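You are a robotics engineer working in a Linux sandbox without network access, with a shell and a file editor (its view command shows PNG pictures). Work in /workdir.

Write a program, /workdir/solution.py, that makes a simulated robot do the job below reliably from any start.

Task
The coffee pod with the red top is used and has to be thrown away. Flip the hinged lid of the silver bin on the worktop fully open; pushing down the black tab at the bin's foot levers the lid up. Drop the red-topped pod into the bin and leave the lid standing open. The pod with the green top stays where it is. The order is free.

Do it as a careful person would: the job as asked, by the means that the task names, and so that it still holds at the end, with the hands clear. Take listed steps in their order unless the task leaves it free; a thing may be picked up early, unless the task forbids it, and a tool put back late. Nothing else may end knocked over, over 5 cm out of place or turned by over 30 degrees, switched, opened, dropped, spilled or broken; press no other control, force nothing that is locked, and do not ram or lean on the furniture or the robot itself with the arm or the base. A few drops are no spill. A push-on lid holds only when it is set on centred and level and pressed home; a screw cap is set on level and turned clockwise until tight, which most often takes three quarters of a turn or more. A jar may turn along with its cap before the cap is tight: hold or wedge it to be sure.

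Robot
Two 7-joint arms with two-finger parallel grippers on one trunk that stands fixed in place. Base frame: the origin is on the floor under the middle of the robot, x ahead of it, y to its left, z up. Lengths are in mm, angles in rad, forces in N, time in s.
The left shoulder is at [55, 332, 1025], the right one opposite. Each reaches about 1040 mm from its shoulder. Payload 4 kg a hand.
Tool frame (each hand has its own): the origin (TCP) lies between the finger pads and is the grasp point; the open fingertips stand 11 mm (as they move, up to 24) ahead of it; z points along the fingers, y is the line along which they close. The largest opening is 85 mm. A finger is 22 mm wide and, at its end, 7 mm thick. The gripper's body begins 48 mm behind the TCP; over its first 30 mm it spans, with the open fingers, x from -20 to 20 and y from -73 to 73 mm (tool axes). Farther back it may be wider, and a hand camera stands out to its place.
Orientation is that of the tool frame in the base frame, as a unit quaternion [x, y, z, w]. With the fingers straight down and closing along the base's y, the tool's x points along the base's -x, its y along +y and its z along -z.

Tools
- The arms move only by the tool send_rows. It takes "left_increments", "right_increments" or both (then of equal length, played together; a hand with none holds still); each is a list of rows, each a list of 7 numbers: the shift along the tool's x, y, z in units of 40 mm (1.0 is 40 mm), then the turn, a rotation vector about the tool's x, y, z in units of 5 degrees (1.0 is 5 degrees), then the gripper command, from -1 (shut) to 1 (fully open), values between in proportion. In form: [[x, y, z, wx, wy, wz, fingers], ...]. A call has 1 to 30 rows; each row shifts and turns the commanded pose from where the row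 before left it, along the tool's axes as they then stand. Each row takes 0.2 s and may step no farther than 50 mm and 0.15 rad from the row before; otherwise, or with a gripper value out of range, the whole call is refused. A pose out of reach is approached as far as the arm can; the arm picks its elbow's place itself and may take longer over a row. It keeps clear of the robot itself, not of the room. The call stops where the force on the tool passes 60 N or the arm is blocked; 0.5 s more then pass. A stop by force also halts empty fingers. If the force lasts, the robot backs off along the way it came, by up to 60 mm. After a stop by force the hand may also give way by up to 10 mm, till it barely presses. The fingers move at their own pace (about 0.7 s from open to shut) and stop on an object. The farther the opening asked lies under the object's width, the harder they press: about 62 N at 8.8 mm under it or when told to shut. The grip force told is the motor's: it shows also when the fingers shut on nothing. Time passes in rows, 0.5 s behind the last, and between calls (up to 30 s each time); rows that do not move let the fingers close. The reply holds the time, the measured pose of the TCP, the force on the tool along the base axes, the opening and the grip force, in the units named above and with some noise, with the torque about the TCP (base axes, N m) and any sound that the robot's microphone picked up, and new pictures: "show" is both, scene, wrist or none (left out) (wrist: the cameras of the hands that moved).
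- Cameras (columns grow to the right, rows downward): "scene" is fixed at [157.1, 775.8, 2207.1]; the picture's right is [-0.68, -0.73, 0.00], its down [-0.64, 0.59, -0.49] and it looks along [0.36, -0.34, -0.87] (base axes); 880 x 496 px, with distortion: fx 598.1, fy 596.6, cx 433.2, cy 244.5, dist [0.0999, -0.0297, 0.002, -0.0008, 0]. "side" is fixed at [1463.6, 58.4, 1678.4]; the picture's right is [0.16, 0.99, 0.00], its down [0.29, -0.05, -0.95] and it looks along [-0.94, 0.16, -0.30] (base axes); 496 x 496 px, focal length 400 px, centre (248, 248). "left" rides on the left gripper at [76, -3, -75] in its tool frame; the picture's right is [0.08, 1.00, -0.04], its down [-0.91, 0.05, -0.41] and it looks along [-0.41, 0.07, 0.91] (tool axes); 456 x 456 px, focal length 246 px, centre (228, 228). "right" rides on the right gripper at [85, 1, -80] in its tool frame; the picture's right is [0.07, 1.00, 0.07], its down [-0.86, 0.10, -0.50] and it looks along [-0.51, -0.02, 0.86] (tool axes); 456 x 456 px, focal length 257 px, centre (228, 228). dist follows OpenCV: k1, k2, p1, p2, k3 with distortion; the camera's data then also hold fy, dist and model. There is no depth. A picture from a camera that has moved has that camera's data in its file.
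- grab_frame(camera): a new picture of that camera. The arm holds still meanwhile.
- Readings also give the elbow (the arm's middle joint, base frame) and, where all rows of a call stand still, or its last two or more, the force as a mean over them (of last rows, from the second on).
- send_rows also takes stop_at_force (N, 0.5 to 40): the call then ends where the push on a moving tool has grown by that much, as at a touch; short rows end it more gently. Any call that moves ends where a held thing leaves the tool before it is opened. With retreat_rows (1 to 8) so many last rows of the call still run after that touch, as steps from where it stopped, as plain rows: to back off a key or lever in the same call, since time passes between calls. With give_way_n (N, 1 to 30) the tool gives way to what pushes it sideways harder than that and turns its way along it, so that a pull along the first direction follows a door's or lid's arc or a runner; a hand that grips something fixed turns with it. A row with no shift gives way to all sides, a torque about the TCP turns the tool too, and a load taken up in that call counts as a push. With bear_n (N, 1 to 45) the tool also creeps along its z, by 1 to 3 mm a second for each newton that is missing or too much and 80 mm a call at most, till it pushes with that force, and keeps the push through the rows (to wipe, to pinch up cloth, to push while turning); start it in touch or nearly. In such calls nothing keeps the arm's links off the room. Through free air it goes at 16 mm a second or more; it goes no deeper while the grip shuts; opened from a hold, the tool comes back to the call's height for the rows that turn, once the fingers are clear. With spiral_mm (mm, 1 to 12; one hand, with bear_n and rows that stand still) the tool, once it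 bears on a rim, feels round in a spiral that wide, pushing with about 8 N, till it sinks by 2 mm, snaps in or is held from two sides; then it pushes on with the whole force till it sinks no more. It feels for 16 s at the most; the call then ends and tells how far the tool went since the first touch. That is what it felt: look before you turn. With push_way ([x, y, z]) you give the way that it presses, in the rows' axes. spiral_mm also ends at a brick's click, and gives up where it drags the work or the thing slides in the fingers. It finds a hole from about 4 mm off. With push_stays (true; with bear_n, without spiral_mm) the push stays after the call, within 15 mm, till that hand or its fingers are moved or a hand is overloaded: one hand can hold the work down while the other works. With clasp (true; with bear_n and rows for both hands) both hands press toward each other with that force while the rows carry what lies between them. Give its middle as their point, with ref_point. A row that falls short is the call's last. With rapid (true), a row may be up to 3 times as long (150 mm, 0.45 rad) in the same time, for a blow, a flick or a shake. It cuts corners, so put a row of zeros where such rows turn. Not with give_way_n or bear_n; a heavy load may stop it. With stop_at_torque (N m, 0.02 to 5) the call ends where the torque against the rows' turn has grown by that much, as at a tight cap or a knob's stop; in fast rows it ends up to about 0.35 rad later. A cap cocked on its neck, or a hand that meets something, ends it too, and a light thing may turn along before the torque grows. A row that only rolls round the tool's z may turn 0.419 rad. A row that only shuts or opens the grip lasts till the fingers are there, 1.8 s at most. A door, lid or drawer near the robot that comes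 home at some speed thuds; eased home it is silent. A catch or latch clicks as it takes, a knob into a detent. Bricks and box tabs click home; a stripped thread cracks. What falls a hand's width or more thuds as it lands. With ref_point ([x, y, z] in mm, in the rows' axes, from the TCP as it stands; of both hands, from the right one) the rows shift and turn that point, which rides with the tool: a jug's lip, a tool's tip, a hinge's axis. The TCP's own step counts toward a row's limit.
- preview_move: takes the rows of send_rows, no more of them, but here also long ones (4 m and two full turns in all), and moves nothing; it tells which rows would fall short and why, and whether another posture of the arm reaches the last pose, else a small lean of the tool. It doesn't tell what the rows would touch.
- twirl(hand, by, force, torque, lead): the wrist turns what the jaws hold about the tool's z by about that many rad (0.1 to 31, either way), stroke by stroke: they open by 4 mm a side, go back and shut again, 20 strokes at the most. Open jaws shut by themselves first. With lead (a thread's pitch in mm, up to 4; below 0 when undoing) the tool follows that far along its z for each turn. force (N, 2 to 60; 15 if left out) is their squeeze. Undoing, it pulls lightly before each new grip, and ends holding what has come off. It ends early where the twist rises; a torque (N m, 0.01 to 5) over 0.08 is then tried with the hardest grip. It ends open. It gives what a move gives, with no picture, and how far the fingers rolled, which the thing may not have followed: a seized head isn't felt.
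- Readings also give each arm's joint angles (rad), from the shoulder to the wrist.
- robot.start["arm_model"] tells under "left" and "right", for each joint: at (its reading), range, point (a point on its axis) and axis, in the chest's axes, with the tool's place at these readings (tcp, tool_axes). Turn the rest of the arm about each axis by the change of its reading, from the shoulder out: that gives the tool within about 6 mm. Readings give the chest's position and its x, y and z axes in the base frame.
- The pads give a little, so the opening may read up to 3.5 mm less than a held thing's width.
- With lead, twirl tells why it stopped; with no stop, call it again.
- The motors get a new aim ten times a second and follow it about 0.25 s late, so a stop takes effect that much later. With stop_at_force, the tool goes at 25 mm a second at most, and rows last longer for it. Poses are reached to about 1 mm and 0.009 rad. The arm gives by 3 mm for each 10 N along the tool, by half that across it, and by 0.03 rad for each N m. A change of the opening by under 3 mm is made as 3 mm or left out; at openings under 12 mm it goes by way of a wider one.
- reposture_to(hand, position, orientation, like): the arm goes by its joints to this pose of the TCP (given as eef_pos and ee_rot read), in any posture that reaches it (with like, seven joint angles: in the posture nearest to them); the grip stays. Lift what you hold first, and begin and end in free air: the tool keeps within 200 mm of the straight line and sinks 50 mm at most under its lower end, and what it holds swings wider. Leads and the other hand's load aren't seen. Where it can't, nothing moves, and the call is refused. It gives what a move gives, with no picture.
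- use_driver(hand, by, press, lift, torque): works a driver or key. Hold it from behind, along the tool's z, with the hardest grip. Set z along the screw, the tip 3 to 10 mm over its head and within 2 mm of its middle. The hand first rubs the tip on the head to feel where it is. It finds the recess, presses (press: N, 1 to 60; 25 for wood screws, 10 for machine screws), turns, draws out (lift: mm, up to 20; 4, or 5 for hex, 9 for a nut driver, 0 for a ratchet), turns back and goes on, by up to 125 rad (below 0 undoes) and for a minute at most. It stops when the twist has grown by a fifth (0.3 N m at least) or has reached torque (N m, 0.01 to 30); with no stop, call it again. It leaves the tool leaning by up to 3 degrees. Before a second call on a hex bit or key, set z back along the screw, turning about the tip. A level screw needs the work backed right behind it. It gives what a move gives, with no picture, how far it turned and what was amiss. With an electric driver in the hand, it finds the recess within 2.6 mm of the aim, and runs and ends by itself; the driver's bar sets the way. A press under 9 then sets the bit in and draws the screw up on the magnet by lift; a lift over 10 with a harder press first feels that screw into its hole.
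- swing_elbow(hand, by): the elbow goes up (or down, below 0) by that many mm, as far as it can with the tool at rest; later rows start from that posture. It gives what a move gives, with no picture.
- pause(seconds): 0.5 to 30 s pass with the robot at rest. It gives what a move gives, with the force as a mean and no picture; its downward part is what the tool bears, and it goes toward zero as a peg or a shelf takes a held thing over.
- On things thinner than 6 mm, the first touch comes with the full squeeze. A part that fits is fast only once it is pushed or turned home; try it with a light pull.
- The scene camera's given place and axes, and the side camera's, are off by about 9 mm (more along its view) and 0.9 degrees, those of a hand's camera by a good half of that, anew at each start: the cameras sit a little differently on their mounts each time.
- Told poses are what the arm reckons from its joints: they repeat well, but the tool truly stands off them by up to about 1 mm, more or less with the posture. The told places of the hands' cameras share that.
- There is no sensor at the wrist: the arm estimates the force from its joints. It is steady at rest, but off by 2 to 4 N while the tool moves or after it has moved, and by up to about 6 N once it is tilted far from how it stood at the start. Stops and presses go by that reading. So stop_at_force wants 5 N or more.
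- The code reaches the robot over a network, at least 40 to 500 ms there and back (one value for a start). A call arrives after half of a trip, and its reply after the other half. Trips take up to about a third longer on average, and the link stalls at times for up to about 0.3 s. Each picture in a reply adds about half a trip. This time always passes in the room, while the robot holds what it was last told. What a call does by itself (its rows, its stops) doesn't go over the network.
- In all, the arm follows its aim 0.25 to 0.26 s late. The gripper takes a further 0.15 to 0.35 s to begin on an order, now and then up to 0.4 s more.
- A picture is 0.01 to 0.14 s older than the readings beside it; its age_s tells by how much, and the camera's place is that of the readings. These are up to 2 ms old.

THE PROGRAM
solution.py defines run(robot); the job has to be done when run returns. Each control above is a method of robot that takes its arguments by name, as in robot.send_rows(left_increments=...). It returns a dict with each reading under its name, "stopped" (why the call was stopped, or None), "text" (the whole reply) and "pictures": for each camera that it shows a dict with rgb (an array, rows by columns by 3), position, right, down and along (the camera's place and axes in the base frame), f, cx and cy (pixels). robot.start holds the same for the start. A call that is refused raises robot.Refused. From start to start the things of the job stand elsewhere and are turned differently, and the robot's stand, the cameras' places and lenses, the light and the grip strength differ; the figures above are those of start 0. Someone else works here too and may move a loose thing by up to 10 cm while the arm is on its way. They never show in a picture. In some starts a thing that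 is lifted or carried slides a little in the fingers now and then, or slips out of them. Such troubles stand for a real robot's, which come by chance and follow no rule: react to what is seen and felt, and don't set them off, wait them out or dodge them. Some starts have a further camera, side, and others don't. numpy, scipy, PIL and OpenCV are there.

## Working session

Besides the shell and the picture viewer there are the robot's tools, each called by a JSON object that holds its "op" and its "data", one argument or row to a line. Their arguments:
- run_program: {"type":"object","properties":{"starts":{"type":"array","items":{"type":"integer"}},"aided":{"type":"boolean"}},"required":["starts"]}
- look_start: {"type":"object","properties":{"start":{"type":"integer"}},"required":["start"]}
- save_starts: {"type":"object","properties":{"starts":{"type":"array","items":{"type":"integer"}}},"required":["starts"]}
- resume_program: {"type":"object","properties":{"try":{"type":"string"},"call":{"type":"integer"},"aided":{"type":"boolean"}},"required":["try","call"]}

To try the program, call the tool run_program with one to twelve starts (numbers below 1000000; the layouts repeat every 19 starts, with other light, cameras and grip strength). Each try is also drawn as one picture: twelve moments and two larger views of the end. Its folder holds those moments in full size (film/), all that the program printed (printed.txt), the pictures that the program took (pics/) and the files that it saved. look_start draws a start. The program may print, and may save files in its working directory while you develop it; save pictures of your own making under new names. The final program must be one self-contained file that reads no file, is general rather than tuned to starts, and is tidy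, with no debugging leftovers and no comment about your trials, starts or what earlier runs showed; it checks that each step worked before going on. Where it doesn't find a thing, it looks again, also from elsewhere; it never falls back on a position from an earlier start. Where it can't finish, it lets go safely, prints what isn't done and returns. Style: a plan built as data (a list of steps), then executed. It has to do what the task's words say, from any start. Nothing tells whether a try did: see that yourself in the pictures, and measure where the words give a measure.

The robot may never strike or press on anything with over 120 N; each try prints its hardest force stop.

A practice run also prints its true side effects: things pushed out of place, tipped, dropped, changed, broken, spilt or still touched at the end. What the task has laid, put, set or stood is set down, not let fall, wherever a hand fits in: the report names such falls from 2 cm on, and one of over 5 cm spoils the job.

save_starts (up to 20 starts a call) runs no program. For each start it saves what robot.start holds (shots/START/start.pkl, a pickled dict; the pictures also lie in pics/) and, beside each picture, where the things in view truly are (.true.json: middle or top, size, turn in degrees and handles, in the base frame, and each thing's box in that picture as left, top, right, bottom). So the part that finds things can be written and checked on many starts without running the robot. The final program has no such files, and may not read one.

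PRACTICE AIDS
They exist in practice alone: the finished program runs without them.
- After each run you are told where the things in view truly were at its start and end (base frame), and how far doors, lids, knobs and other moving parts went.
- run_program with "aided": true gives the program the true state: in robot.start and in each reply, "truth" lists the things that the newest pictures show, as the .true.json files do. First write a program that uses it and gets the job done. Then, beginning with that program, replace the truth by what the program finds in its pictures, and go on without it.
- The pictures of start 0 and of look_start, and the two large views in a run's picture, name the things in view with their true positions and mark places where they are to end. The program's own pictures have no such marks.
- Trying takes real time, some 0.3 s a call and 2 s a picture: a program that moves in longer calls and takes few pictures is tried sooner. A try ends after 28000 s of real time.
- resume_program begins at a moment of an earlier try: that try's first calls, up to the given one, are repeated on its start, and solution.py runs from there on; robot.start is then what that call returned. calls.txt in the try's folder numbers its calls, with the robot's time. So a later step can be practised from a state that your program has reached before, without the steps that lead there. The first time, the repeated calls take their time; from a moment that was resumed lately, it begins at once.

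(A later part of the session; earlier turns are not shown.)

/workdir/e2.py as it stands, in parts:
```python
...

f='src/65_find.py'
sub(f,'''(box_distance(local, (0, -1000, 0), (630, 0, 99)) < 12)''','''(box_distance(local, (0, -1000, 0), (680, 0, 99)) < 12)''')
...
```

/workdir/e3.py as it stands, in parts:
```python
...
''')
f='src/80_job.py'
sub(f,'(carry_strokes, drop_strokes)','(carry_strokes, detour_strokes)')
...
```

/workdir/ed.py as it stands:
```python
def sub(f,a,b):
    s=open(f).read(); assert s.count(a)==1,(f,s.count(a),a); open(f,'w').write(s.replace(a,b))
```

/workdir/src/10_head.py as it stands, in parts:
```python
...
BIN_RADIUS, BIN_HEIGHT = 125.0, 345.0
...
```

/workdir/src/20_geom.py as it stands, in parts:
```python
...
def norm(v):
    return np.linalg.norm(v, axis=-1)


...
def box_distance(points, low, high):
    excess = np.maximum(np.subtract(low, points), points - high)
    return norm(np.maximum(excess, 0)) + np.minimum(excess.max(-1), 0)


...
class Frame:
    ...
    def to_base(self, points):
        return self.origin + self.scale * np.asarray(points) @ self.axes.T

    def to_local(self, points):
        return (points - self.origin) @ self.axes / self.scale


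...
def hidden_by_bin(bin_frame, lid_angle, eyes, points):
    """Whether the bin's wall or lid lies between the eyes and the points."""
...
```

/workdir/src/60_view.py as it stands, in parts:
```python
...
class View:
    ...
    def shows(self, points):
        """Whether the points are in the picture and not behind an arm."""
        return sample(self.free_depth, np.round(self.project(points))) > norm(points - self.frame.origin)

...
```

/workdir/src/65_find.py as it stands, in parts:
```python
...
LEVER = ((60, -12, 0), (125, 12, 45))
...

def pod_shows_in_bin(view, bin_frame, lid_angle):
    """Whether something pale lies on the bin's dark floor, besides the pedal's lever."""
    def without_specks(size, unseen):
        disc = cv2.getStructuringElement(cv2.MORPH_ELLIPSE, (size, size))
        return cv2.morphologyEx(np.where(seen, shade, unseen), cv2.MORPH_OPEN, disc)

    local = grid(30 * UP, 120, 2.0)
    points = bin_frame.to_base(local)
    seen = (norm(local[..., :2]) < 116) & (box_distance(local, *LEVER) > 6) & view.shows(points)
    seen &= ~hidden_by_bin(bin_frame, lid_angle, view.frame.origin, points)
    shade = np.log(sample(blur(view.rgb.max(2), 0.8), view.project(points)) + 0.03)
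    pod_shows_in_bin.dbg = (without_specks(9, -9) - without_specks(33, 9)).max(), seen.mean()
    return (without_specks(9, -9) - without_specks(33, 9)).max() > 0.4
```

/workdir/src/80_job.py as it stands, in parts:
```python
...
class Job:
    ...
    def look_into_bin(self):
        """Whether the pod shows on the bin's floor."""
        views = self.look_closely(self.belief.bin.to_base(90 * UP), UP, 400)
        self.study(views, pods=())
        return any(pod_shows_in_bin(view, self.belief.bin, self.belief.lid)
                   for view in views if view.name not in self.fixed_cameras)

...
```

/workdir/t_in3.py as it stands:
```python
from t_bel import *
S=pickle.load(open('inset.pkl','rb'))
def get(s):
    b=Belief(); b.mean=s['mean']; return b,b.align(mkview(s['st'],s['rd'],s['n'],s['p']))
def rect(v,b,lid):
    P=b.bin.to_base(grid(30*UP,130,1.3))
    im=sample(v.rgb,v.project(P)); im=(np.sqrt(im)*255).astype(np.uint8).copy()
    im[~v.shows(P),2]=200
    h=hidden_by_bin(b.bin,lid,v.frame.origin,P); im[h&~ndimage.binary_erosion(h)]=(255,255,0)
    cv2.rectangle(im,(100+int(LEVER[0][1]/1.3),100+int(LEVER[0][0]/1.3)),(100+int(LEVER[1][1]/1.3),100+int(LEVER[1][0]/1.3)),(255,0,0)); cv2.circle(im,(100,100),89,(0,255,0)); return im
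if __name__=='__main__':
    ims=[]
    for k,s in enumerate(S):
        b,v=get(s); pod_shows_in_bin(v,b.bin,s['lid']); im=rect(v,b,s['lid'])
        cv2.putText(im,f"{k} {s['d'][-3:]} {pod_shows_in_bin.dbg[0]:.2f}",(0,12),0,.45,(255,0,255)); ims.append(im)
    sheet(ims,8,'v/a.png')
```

View /workdir/v/a.png

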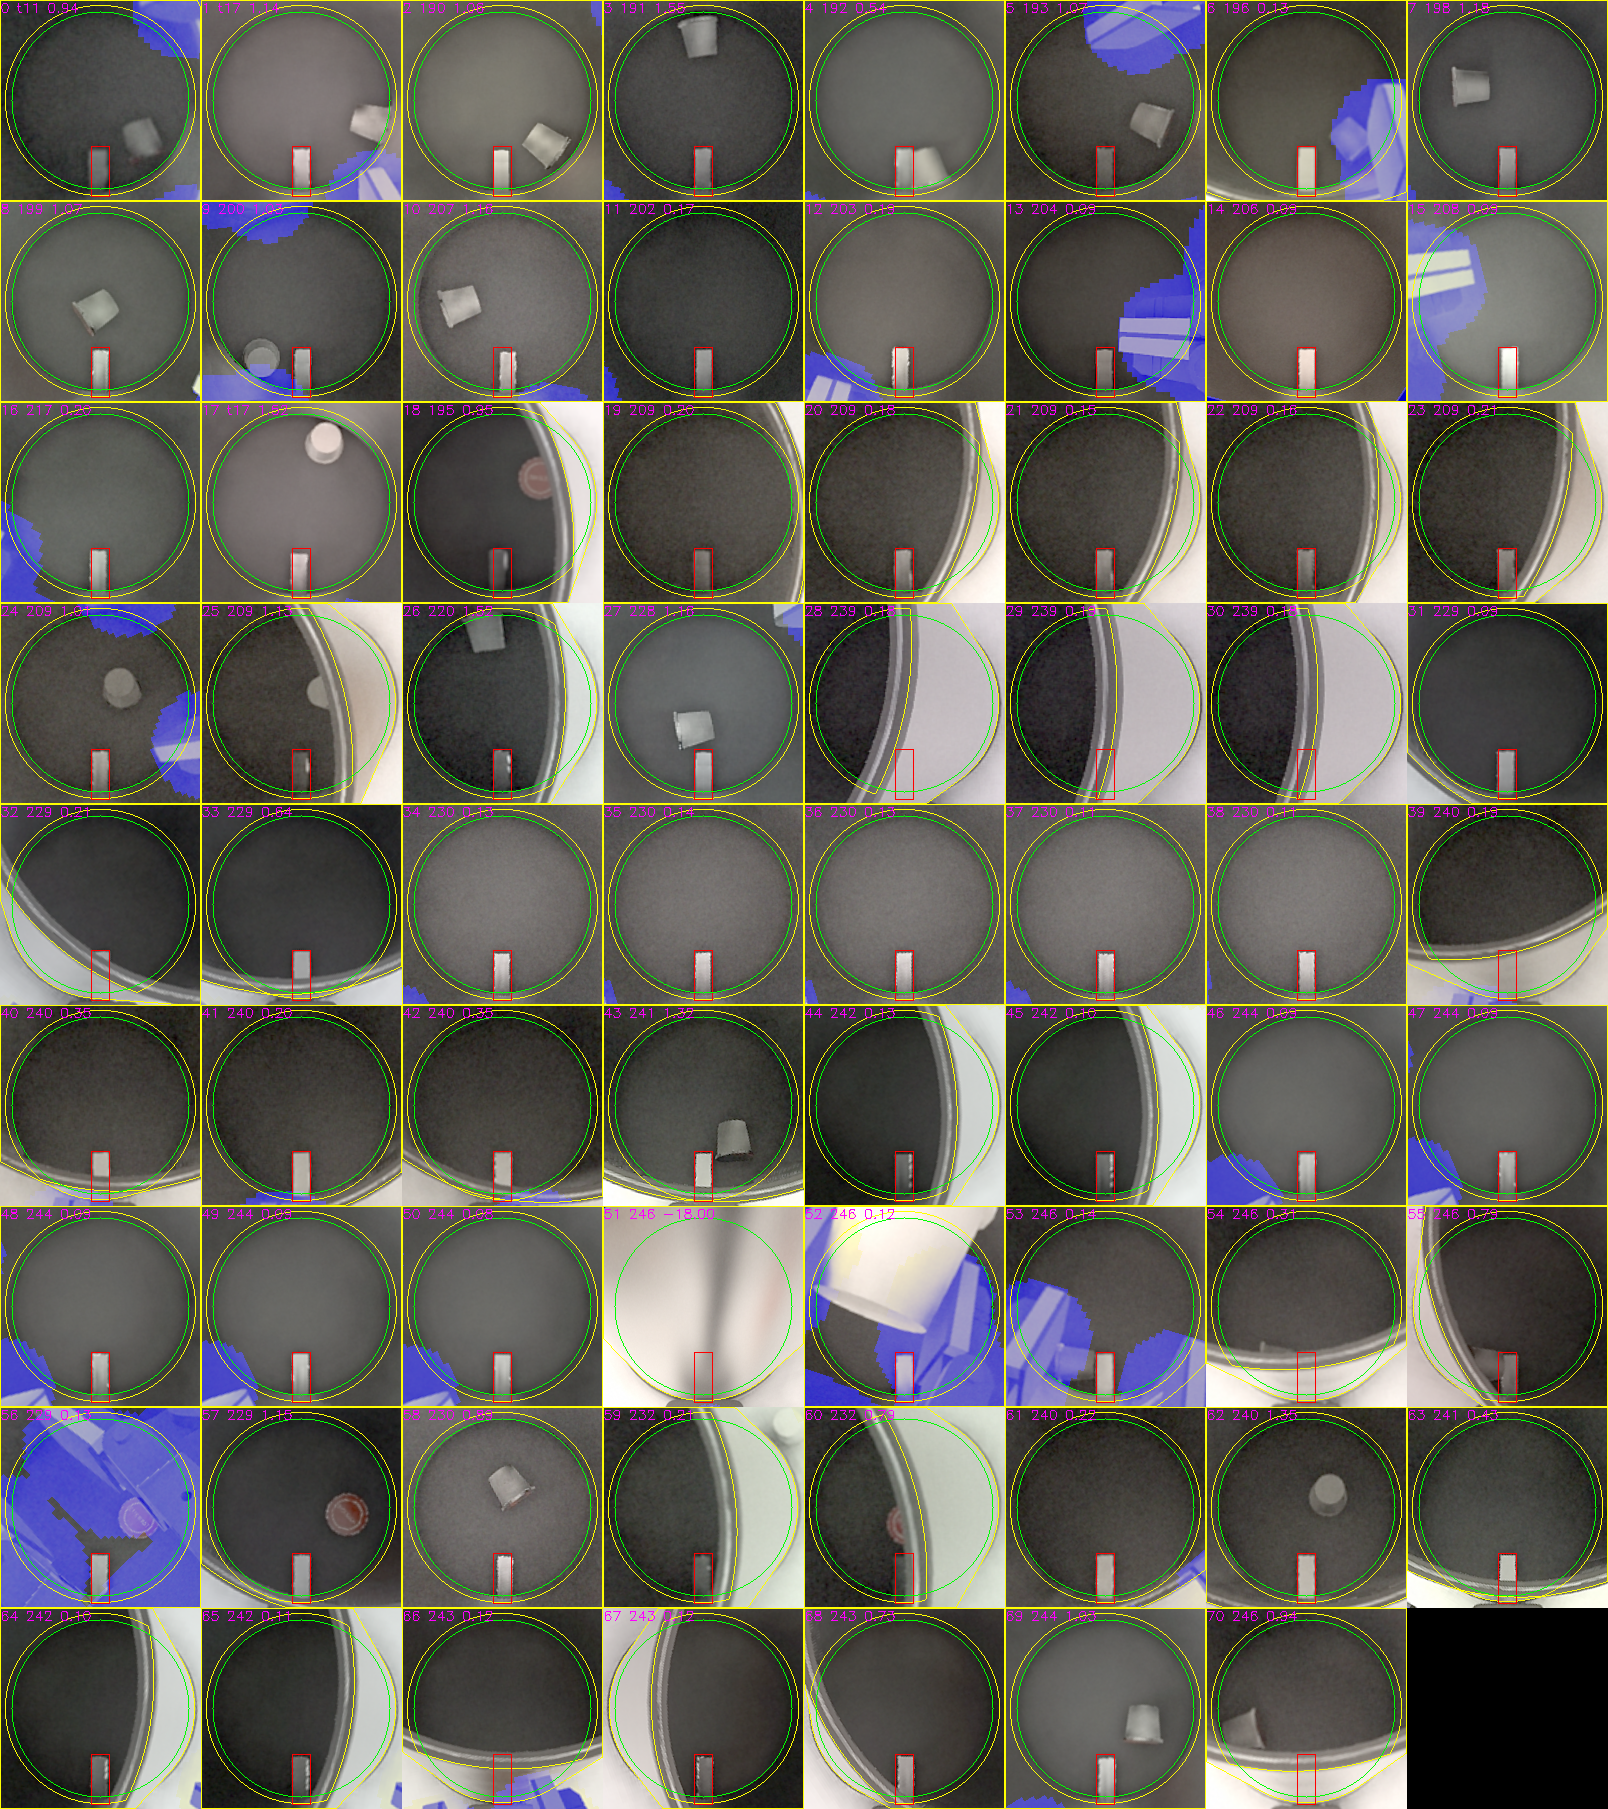

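```bash
cd /workdir && cat ed.py && python - <<'E'
from ed import sub
sub('src/65_find.py','''def pod_shows_in_bin(view, bin_frame, lid_angle):''','''def pod_shows_in_bin(view, bin_frame):''')
sub('src/65_find.py','''    points = bin_frame.to_base(local)
    seen = (norm(local[..., :2]) < 116) & (box_distance(local, *LEVER) > 6) & view.shows(points)
    seen &= ~hidden_by_bin(bin_frame, lid_angle, view.frame.origin, points)
''','''    points, eye = bin_frame.to_base(local), bin_frame.to_local(view.frame.origin)
    at_mouth = local + (eye - local) * (BIN_HEIGHT - 30) / (eye[2] - 30)
    seen = (norm(local[..., :2]) < 116) & (box_distance(local, *LEVER) > 6) & view.shows(points)
    seen &= (norm(at_mouth[..., :2]) < BIN_RADIUS - 14) & (eye[2] > BIN_HEIGHT)
''')
sub('src/80_job.py','''        return any(pod_shows_in_bin(view, self.belief.bin, self.belief.lid)
                   for view in views if view.name not in self.fixed_cameras)''','''        return any(pod_shows_in_bin(view, self.belief.bin) for view in views if view.name not in self.fixed_cameras)''')
E
sed -i "s/pod_shows_in_bin(v,b.bin,s\['lid'\]); im/pod_shows_in_bin(v,b.bin); print(k,np.round(pod_shows_in_bin.dbg,2),end='; '); im/" t_in3.py; OMP_NUM_THREADS=1 python t_in3.py; cat src/40_plan.py src/45_strokes.py
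```

```text
def sub(f,a,b):
    s=open(f).read(); assert s.count(a)==1,(f,s.count(a),a); open(f,'w').write(s.replace(a,b))
0 [0.94 0.66]; 1 [1.14 0.66]; 2 [1.06 0.68]; 3 [1.55 0.68]; 4 [0.54 0.68]; 5 [1.07 0.56]; 6 [0.13 0.55]; 7 [1.18 0.68]; 8 [1.07 0.68]; 9 [1.03 0.63]; 10 [1.16 0.68]; 11 [0.17 0.68]; 12 [0.19 0.67]; 13 [0.09 0.51]; 14 [0.09 0.68]; 15 [0.09 0.52]; 16 [0.2  0.66]; 17 [1.52 0.68]; 18 [0.83 0.5 ]; 19 [0.2  0.66]; 20 [0.18 0.5 ]; 21 [0.15 0.5 ]; 22 [0.16 0.52]; 23 [0.21 0.45]; 24 [1.01 0.6 ]; 25 [0.18 0.37]; 26 [1.52 0.47]; 27 [1.16 0.68]; 28 [0.17 0.18]; 29 [0.19 0.23]; 30 [0.18 0.23]; 31 [0.09 0.66]; 32 [0.14 0.5 ]; 33 [0.11 0.63]; 34 [0.13 0.68]; 35 [0.14 0.68]; 36 [0.13 0.68]; 37 [0.11 0.68]; 38 [0.11 0.68]; 39 [0.19 0.44]; 40 [0.2  0.61]; 41 [0.2  0.67]; 42 [0.15 0.63]; 43 [1.32 0.65]; 44 [0.1  0.42]; 45 [0.1  0.42]; 46 [0.09 0.66]; 47 [0.09 0.67]; 48 [0.09 0.67]; 49 [0.09 0.67]; 50 [0.08 0.67]; 51 [-18.   0.]; 52 [0.12 0.29]; 53 [0.14 0.45]; 54 [0.12 0.51]; 55 [0.13 0.52]; 56 [0.13 0.05]; 57 [1.15 0.66]; 58 [0.89 0.68]; 59 [0.21 0.33]; 60 [0.18 0.24]; 61 [0.22 0.67]; 62 [1.35 0.68]; 63 [0.15 0.62]; 64 [0.1  0.43]; 65 [0.09 0.43]; 66 [0.12 0.51]; 67 [0.12 0.43]; 68 [0.1  0.56]; 69 [1.03 0.68]; 70 [0.94 0.51]; # --------------------------------------------------------------------------- motion planning

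UNFIT = -1000.0


def rehearse(spaces, pos, rot, seeds, rounds):
    """Postures along runs of poses; their clearance, slack and widest joint step; and how unworkable they are."""
    arm = spaces[0].arm
    track, missed = [np.clip(seeds, arm.low, arm.high)], 0.0
    for k in range(len(spaces)):
        reached, error = arm.solve(track[-1], pos[:, k], rot[:, k], 6 if k else rounds)
        track, missed = track + [reached], np.maximum(missed, error)
    room = np.min([space.clearance(q) for space, q in zip(spaces, track[1:])], 0)
    slack = np.min([arm.slack(q) for q in track[1:]], 0)
    track = np.stack(track[1:], 1)
    jump = np.abs(np.diff(track, axis=1)).max((1, 2), initial=0)
    return track, room, slack, jump, np.max([missed - 2, 100 * (0.07 - slack), 100 * (jump - 0.65)], 0)


@dataclass
class Stroke:
    """A run of tool poses that one arm can follow, with its surroundings and its posture at each."""
    score: float
    spaces: tuple
    pos: np.ndarray
    rot: np.ndarray
    postures: np.ndarray
    lead_in: tuple = ()     # postures that lead to its beginning, where these were planned with it

    @property
    def bin(self):
        return self.spaces[0].bin

    def works_from(self, posture):
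        """Whether the stroke begins at this posture and can be followed from it."""
        track, room, _, _, lack = rehearse(self.spaces, self.pos[None], self.rot[None], posture[None], 6)
        return np.abs(track[0, 0] - posture).max() < 0.05 and room[0] > 4 and lack[0] <= 0

    def following(self, old, new):
        """The same stroke for a thing that is now known to stand in the new frame, not the old."""
        return replace(self, pos=new.to_base(old.to_local(self.pos)), rot=new.axes @ old.axes.T @ self.rot)


def best_strokes(shape, posture, least=6.0, ample=35.0, detour=2.5, haste=0.0, anchored=False):
    """Breed strokes of one shape for merit, clearance and ease. Returns the workable ones, best first.

    shape(pick) draws its free quantities by pick(low, high). It returns their merit and a list of
    stages, each with a space, positions and orientations. Anchored strokes begin in the given posture.
    """
    def express(genes):
        columns = iter(genes.T)
        merit, stages = shape(lambda low, high: low + (high - low) * next(columns))
        spaces, pos, rot = zip(*stages)
        return merit, spaces, np.stack(pos, 1), np.stack(rot, 1)

    def parents(fitness, count):
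        pool = np.argsort(-fitness)[:max(np.sum(fitness > UNFIT), 120)]
        return pool[(RNG.random(count) ** 2 * len(pool)).astype(int)]

    def mutated(genes, width):
        return (genes + RNG.normal(0, width, genes.shape) * RNG.random((len(genes), 1))) % 1

    genes = RNG.random((3000, 14))
    for last in (False, False, False, True):
        merit, spaces, pos, rot = express(genes)
        arm = spaces[0].arm
        room = np.min([space.hand_clearance(pos[:, k], rot[:, k]) for k, space in enumerate(spaces)], 0)
        lack = np.maximum(least - room, 0.3 * (norm(pos - 310 * rot[..., 2] - arm.shoulder).max(1) - 720))
        fitness = np.where(lack > 0, UNFIT - lack, merit + np.minimum(room, ample))
        if last or np.sum(fitness > UNFIT) > 300:
            break
        genes = mutated(genes[parents(fitness, 2000)], 0.2)

    genes = genes[parents(fitness, 1000)]
    seeds = RNG.uniform(arm.low, arm.high, (len(genes), 7)) * 0.8
    seeds[::2] = posture + RNG.normal(0, 0.5, seeds[::2].shape)
    strokes = []
    for rounds in (35, 10, 10):
        merit, spaces, pos, rot = express(genes)
        track, room, slack, jump, lack = rehearse(spaces, pos, rot, np.where(anchored, posture, seeds), rounds)
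        lack = np.maximum(lack, least - room)
        score = (merit + np.minimum(room, ample) + 50 * np.minimum(slack, 0.35) - haste * jump
                 - 25 * arm.swivel(track[:, 0]) ** 3 - detour * norm(track[:, 0] - posture))
        fitness = np.where(lack > 0, UNFIT - lack, score)
        strokes += [Stroke(score[i], spaces, pos[i], rot[i], track[i]) for i in np.flatnonzero(fitness > UNFIT)]
        chosen = parents(fitness, 400)
        genes, seeds = mutated(genes[chosen], 0.1), track[chosen, 0] + RNG.normal(0, 0.15, (len(chosen), 7))
    return sorted(strokes, key=lambda stroke: -stroke.score)


def distinct(strokes, count):
    """The best few strokes that differ clearly in posture."""
    chosen = []
    for stroke in strokes:
        if len(chosen) < count and all(norm(stroke.postures[0] - other.postures[0]) > 1.2 for other in chosen):
            chosen.append(stroke)
    return chosen


def between(a, b, step=0.03):
    return np.linspace(a, b, int(norm(b - a) / step) + 2)


def along(way):
    return np.concatenate([between(a, b) for a, b in zip(way, way[1:])])


def find_way(space, start, goal, margin):
    """Postures that lead from start to goal by straight joint moves, or None (RRT-Connect)."""
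    ends = np.array([start, goal])
    at_ends = space.clearance(ends) - 3

    def free_part(a, b):
        """The postures from a toward b up to the first tight one, and whether they get to b."""
        q = between(a, b)
        wanted = np.minimum((at_ends + 40 * norm(q[:, None] - ends)).min(1), margin)
        tight = np.flatnonzero(space.clearance(q) < wanted)
        return (q[:tight[0]], False) if len(tight) else (q, True)

    def grow(tree, target):
        branch = min(tree, key=lambda way: norm(way[-1] - target))
        q, whole = free_part(branch[-1], target)
        if whole or len(q) > 5:
            tree.append(branch + [target if whole else q[int(0.7 * len(q))]])
            return tree[-1], whole
        return branch, False

    def shorten(way):
        for _ in range(60):
            if len(way) < 3:
                break
            i, j = np.sort(RNG.choice(len(way) - 1, 2, replace=False))
            a, b = (way[k] + RNG.random() * (way[k + 1] - way[k]) for k in (i, j))
            if free_part(a, b)[1]:
                way = way[:i + 1] + [a, b] + way[j + 1:]
        short, i = [way[0]], 0
        while i < len(way) - 1:
            i = next(j for j in range(len(way) - 1, i, -1) if j == i + 1 or free_part(way[i], way[j])[1])
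            short.append(way[i])
        return short

    if free_part(start, goal)[1]:
        return [start, goal]
    trees = [[[start]], [[goal]]]
    for attempt in range(300):
        side = attempt % 2
        near = start + RNG.random() * (goal - start) if attempt % 4 < 2 else ends[side]
        target = near + RNG.normal(0, RNG.uniform(0.2, 1.0), 7)
        first, _ = grow(trees[side], np.clip(target, space.arm.low + 0.15, space.arm.high - 0.15))
        second, met = grow(trees[1 - side], first[-1])
        if met:
            way = first + second[-2::-1]
            return shorten(way[::-1] if side else way)
    return None


def short_legs(arm, a, b):
    """Cut a joint move into legs along which the tool goes fairly straight and no joint sags."""
    points = arm.chain(np.linspace(a, b, 11))[0]
    pos, heights = points[:, 7], points[..., 2]
    bulge = norm(pos - np.linspace(pos[0], pos[-1], 11)).max()
    sag = (heights[0] - heights).max() - max(pos[0, 2] - pos[-1, 2], 0)
    if bulge < 60 and sag < 45 and np.abs(b - a).max() < 1.6:
        return [b]
    return short_legs(arm, a, (a + b) / 2) + short_legs(arm, (a + b) / 2, b)


def leading_point(rot, way):
    """From the TCP to the part of the shut fingertips that touches first when they move that way."""
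    sideways = np.clip(np.einsum("nij,ni->nj", rot[..., :2], np.broadcast_to(way, rot.shape[:2])) * 8, -1, 1)
    return np.einsum("nij,nj->ni", rot[..., :2], sideways * [11, 7]) + fingertip(SHUT) * rot[..., 2]


def pedal_stages(space, rot, pick):
    """Shut fingers over the pedal, then with the pedal down."""
    out, aside = pick(-4, 12), pick(-35, 35)
    touch = space.bin.to_base(PEDAL_SPOT + np.c_[out, aside, 0 * out]) - leading_point(rot, -UP)
    over = replace(space, opening=SHUT, lid_angles=(0.0,))
    down = replace(over, touching=True, pedal=18.0, lid_angles=tuple(np.linspace(0, LID_OPEN, 7)))
    merit = -0.012 * aside ** 2 - 0.1 * out ** 2
    return merit, [(over, touch + 35 * UP, rot), (down, touch - PEDAL_TRAVEL * UP, rot)]


def lid_stage(space, angle, spot, rot, standoff=0.0):
    """Shut fingertips at, or a little before, a spot on the lid's underside."""
    lid = lid_frame(space.bin, angle)
    pos = lid.to_base(spot + (LID_UNDERSIDE - standoff) * UP) - leading_point(rot, lid.axes[:, 2])
    return replace(space, opening=SHUT, lid_angles=(angle,), touching=not standoff), pos, rot


def pedal_strokes(space, posture):
    def shape(pick):
        steep = pick(0.3, 1.4)
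        merit, stages = pedal_stages(space, aimed(direction(pick(-PI, PI), -steep), pick(-PI, PI)), pick)
        return merit + 15 * np.sin(steep), stages

    return best_strokes(shape, posture)


def push_strokes(space, posture, first):
    """Shut fingers before the underside of the raised lid, on with it to its stop, and back off."""
    def shape(pick):
        spot = direction(pick(-2, 2), 0.0) * 108 * np.sqrt(pick(0, 1))[:, None]
        slant = pick(0.05, 1.5)
        grip = aimed(direction(pick(-PI, PI), slant), pick(-PI, PI))
        lag = pick(0, 1) * np.minimum(slant / 0.8, 1)
        stages = []
        for angle, standoff in [(first, 32), (first, 0), ((first + LID_OPEN) / 2, 0), (LID_OPEN, 0), (LID_OPEN, 40)]:
            rot = lid_frame(space.bin, angle).axes @ turn(np.outer(lag, [0, angle - LID_OPEN, 0])) @ grip
            stages.append(lid_stage(space, angle, spot, rot, standoff))
        return 0.25 * spot[:, 0] + 15 * np.minimum(slant, 0.9), stages

    return best_strokes(shape, posture)


def catch_strokes(space, posture):
    """For one hand alone: pedal down, up under the sinking lid, on with it to its stop, and back off."""
    def shape(pick):
        bearing, roll = pick(-0.9, 0.9), pick(-PI, PI)
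        spot = direction(bearing, 0.0) * pick(92, 106)[:, None]
        heading = np.arctan2(*space.bin.axes[1::-1, 0]) + PI + bearing + pick(-1.3, 1.3)
        low = aimed(direction(heading + pick(-0.5, 0.5), -pick(0.3, 0.9)), roll + pick(-0.5, 0.5))
        level = aimed(direction(heading, pick(-0.3, 0.25)), roll)
        high = aimed(direction(heading + pick(-0.8, 0.8), pick(0, 1)), roll + pick(-1.2, 1.2))
        merit, stages = pedal_stages(space, low, pick)
        start, caught = stages[-1][1], lid_stage(space, LID_CAUGHT, spot, level)[1]
        beside = caught + 66 * unit(spot) @ space.bin.axes.T
        lid_shut = replace(stages[0][0], touching=True)
        for share, pos in ((0.33, start + 0.36 * (beside - start)), (0.66, start + 0.72 * (beside - start)),
                           (0.95, 0.55 * beside + 0.45 * caught), (1.0, caught)):
            stages.append((lid_shut, pos, turn(share * turn_between(low, level)) @ low))
        for share in np.linspace(0, 1, 8):
            angle = LID_CAUGHT + share * (LID_OPEN - LID_CAUGHT)
            stages.append(lid_stage(space, angle, spot, turn(share * turn_between(level, high)) @ level))
        stages.append(lid_stage(space, LID_OPEN, spot, high, 40))
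        slant = high[..., 2] @ lid_frame(space.bin, LID_OPEN).axes[:, 2]
        return np.where(slant > 0.03, merit + 10 * slant - 5 * np.abs(bearing), 2 * UNFIT), stages

    return best_strokes(shape, posture, haste=40)


def grasp_strokes(space, posture, middle, cramped):
    """Open fingers short of the pod, round it, and lifting it. In a cramped place they may come askew."""
    def shape(pick):
        lean, roll = pick(0.02, 1.4 if cramped else 1.1), cramped * pick(-0.5, 0.5)
        rot = aimed(direction(pick(-PI, PI), lean - PI / 2), PI * np.round(pick(0, 1)) + roll / np.sin(lean))
        at = middle - cramped * pick(0, 8)[:, None] * rot[..., 2]
        back = unit(cramped * pick(0, 2)[:, None] * unit(UP - rot[..., 1] * rot[:, 2:, 1]) - rot[..., 2])
        return -12 * np.abs(lean - 0.4) - 40 * np.abs(roll), [
            (free, at + 80 * back, rot), (replace(free, touching=True), at, rot),
            (replace(free, opening=2 * POD_RADIUS), at + 60 * unit(UP + cramped * back), rot)]

    free = replace(space, opening=RELEASE if cramped else OPEN)
    return best_strokes(shape, posture, least=2 if cramped else 6)


def drop_stages(space, rot, pick):
    """The pod over the bin's mouth, then in it."""
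    aside, height = pick(0, 55), pick(-30, 50)
    at = space.bin.to_base(direction(pick(-PI, PI), 0.0) * aside[:, None] + np.outer(BIN_HEIGHT + height, UP))
    over = at - 45 * rot[..., 2] + np.outer(55 - height + 30 * rot[:, 2, 2], UP).clip(0)
    return -0.25 * (aside + height), [(replace(space, opening=2 * POD_RADIUS, load=POD_BULK), over, rot),
                                      (replace(space, opening=RELEASE, load=POD_BULK), at, rot)]


def drop_strokes(space, posture):
    def shape(pick):
        fingers = direction(pick(-PI, PI), -pick(0.07, 1.52))
        return drop_stages(space, aimed(fingers, PI * np.round(pick(0, 1)) + pick(-0.3, 0.3)), pick)

    return best_strokes(shape, posture, least=10, detour=6)


def carry_strokes(space, posture):
    """From that posture in one short curve over the bin's rim and into its mouth."""
    def shape(pick):
        tilt = turn(np.c_[pick(-0.5, 0.5), pick(-1.1, 1.1)] @ np.eye(2, 3))
        last = turn(np.outer(pick(-2.2, 2.2), UP)) @ first @ tilt
        merit, stages = drop_stages(space, last, pick)
        loaded, end, _ = stages[0]
        bend = direction(bearing + pick(-1.6, 1.6), 0.0) * pick(150, 520)[:, None] + np.outer(pick(280, 540), UP)
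        shares, pace = np.linspace(0, 1, 11) ** 1.3, np.exp(pick(-0.4, 0.7))[:, None]
        curve = [(1 - s) ** 2 * start + 2 * s * (1 - s) * (space.bin.origin + bend) + s ** 2 * end for s in shares]
        turns = [turn(s ** pace * turn_between(first, last)) @ first for s in shares]
        merit -= 0.1 * norm(np.diff(curve, axis=0)).sum(0) + 10 * norm(last[:, 2] - first[:, 2])
        return merit + 2 * UNFIT * (last[:, 2, 2] > -0.07), [*zip([loaded] * len(shares), curve, turns), stages[1]]

    start, first = space.arm.pose(posture[None])
    bearing = np.arctan2(*(start[0] - space.bin.origin)[1::-1])
    strokes = best_strokes(shape, posture, least=12, haste=20, anchored=True)[:30]
    return [stroke for stroke in strokes if stroke.spaces[0].clearance(along(stroke.postures)).min() > 11]


def detour_strokes(space, posture):
    """From that posture by any free way to the bin's mouth and into it."""
    strokes = []
    for drop in distinct(drop_strokes(space, posture), 3):
        ways = (find_way(drop.spaces[0], posture, drop.postures[0], margin) for margin in (28, 16))
        way = next(filter(None, ways), None)
        if way:
            length = norm(np.diff(space.arm.pose(along(way))[0], axis=0)).sum()
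            strokes.append(replace(drop, score=drop.score - 0.1 * length, lead_in=way))
    return sorted(strokes, key=lambda stroke: -stroke.score)


def view_strokes(space, posture, target, side, distance):
    """Poses from which the hand's camera sees the target, best from that side and that far."""
    def shape(pick):
        back = unit(unit(side) + pick(0, 1.3)[:, None] * direction(pick(-PI, PI), np.arcsin(pick(-1, 1))))
        far = pick(0.85, 1.7)
        rot = aimed(-back, pick(-PI, PI)) @ aimed(space.arm.gaze[None], np.zeros(1))[0].T
        eye = target + distance * back * far[:, None]
        merit = 80 * (back @ unit(side) - 1) - 50 * np.abs(far - 1)
        merit[hidden_by_bin(space.bin, space.lid_angles[-1], eye, target)] = 2 * UNFIT
        return merit, [(space, eye - rot @ space.arm.eye, rot)]

    return best_strokes(shape, posture, least=20, ample=50, detour=5)


def rest_strokes(space, posture, things):
    """Poses beside the hand's own shoulder, well away from the things."""
    def shape(pick):
        pos = np.c_[pick(120, 380), pick(380, 640) * np.sign(space.arm.shoulder[1]), pick(1100, 1260)]
        rot = aimed(direction(pick(-PI, PI), -pick(0.9, 1.55)), pick(-PI, PI))
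        return 0.2 * np.minimum(norm((pos[:, None] - things)[..., :2]).min(1), 480), [(space, pos, rot)]

    return best_strokes(shape, posture, least=20, ample=70, detour=6)
```

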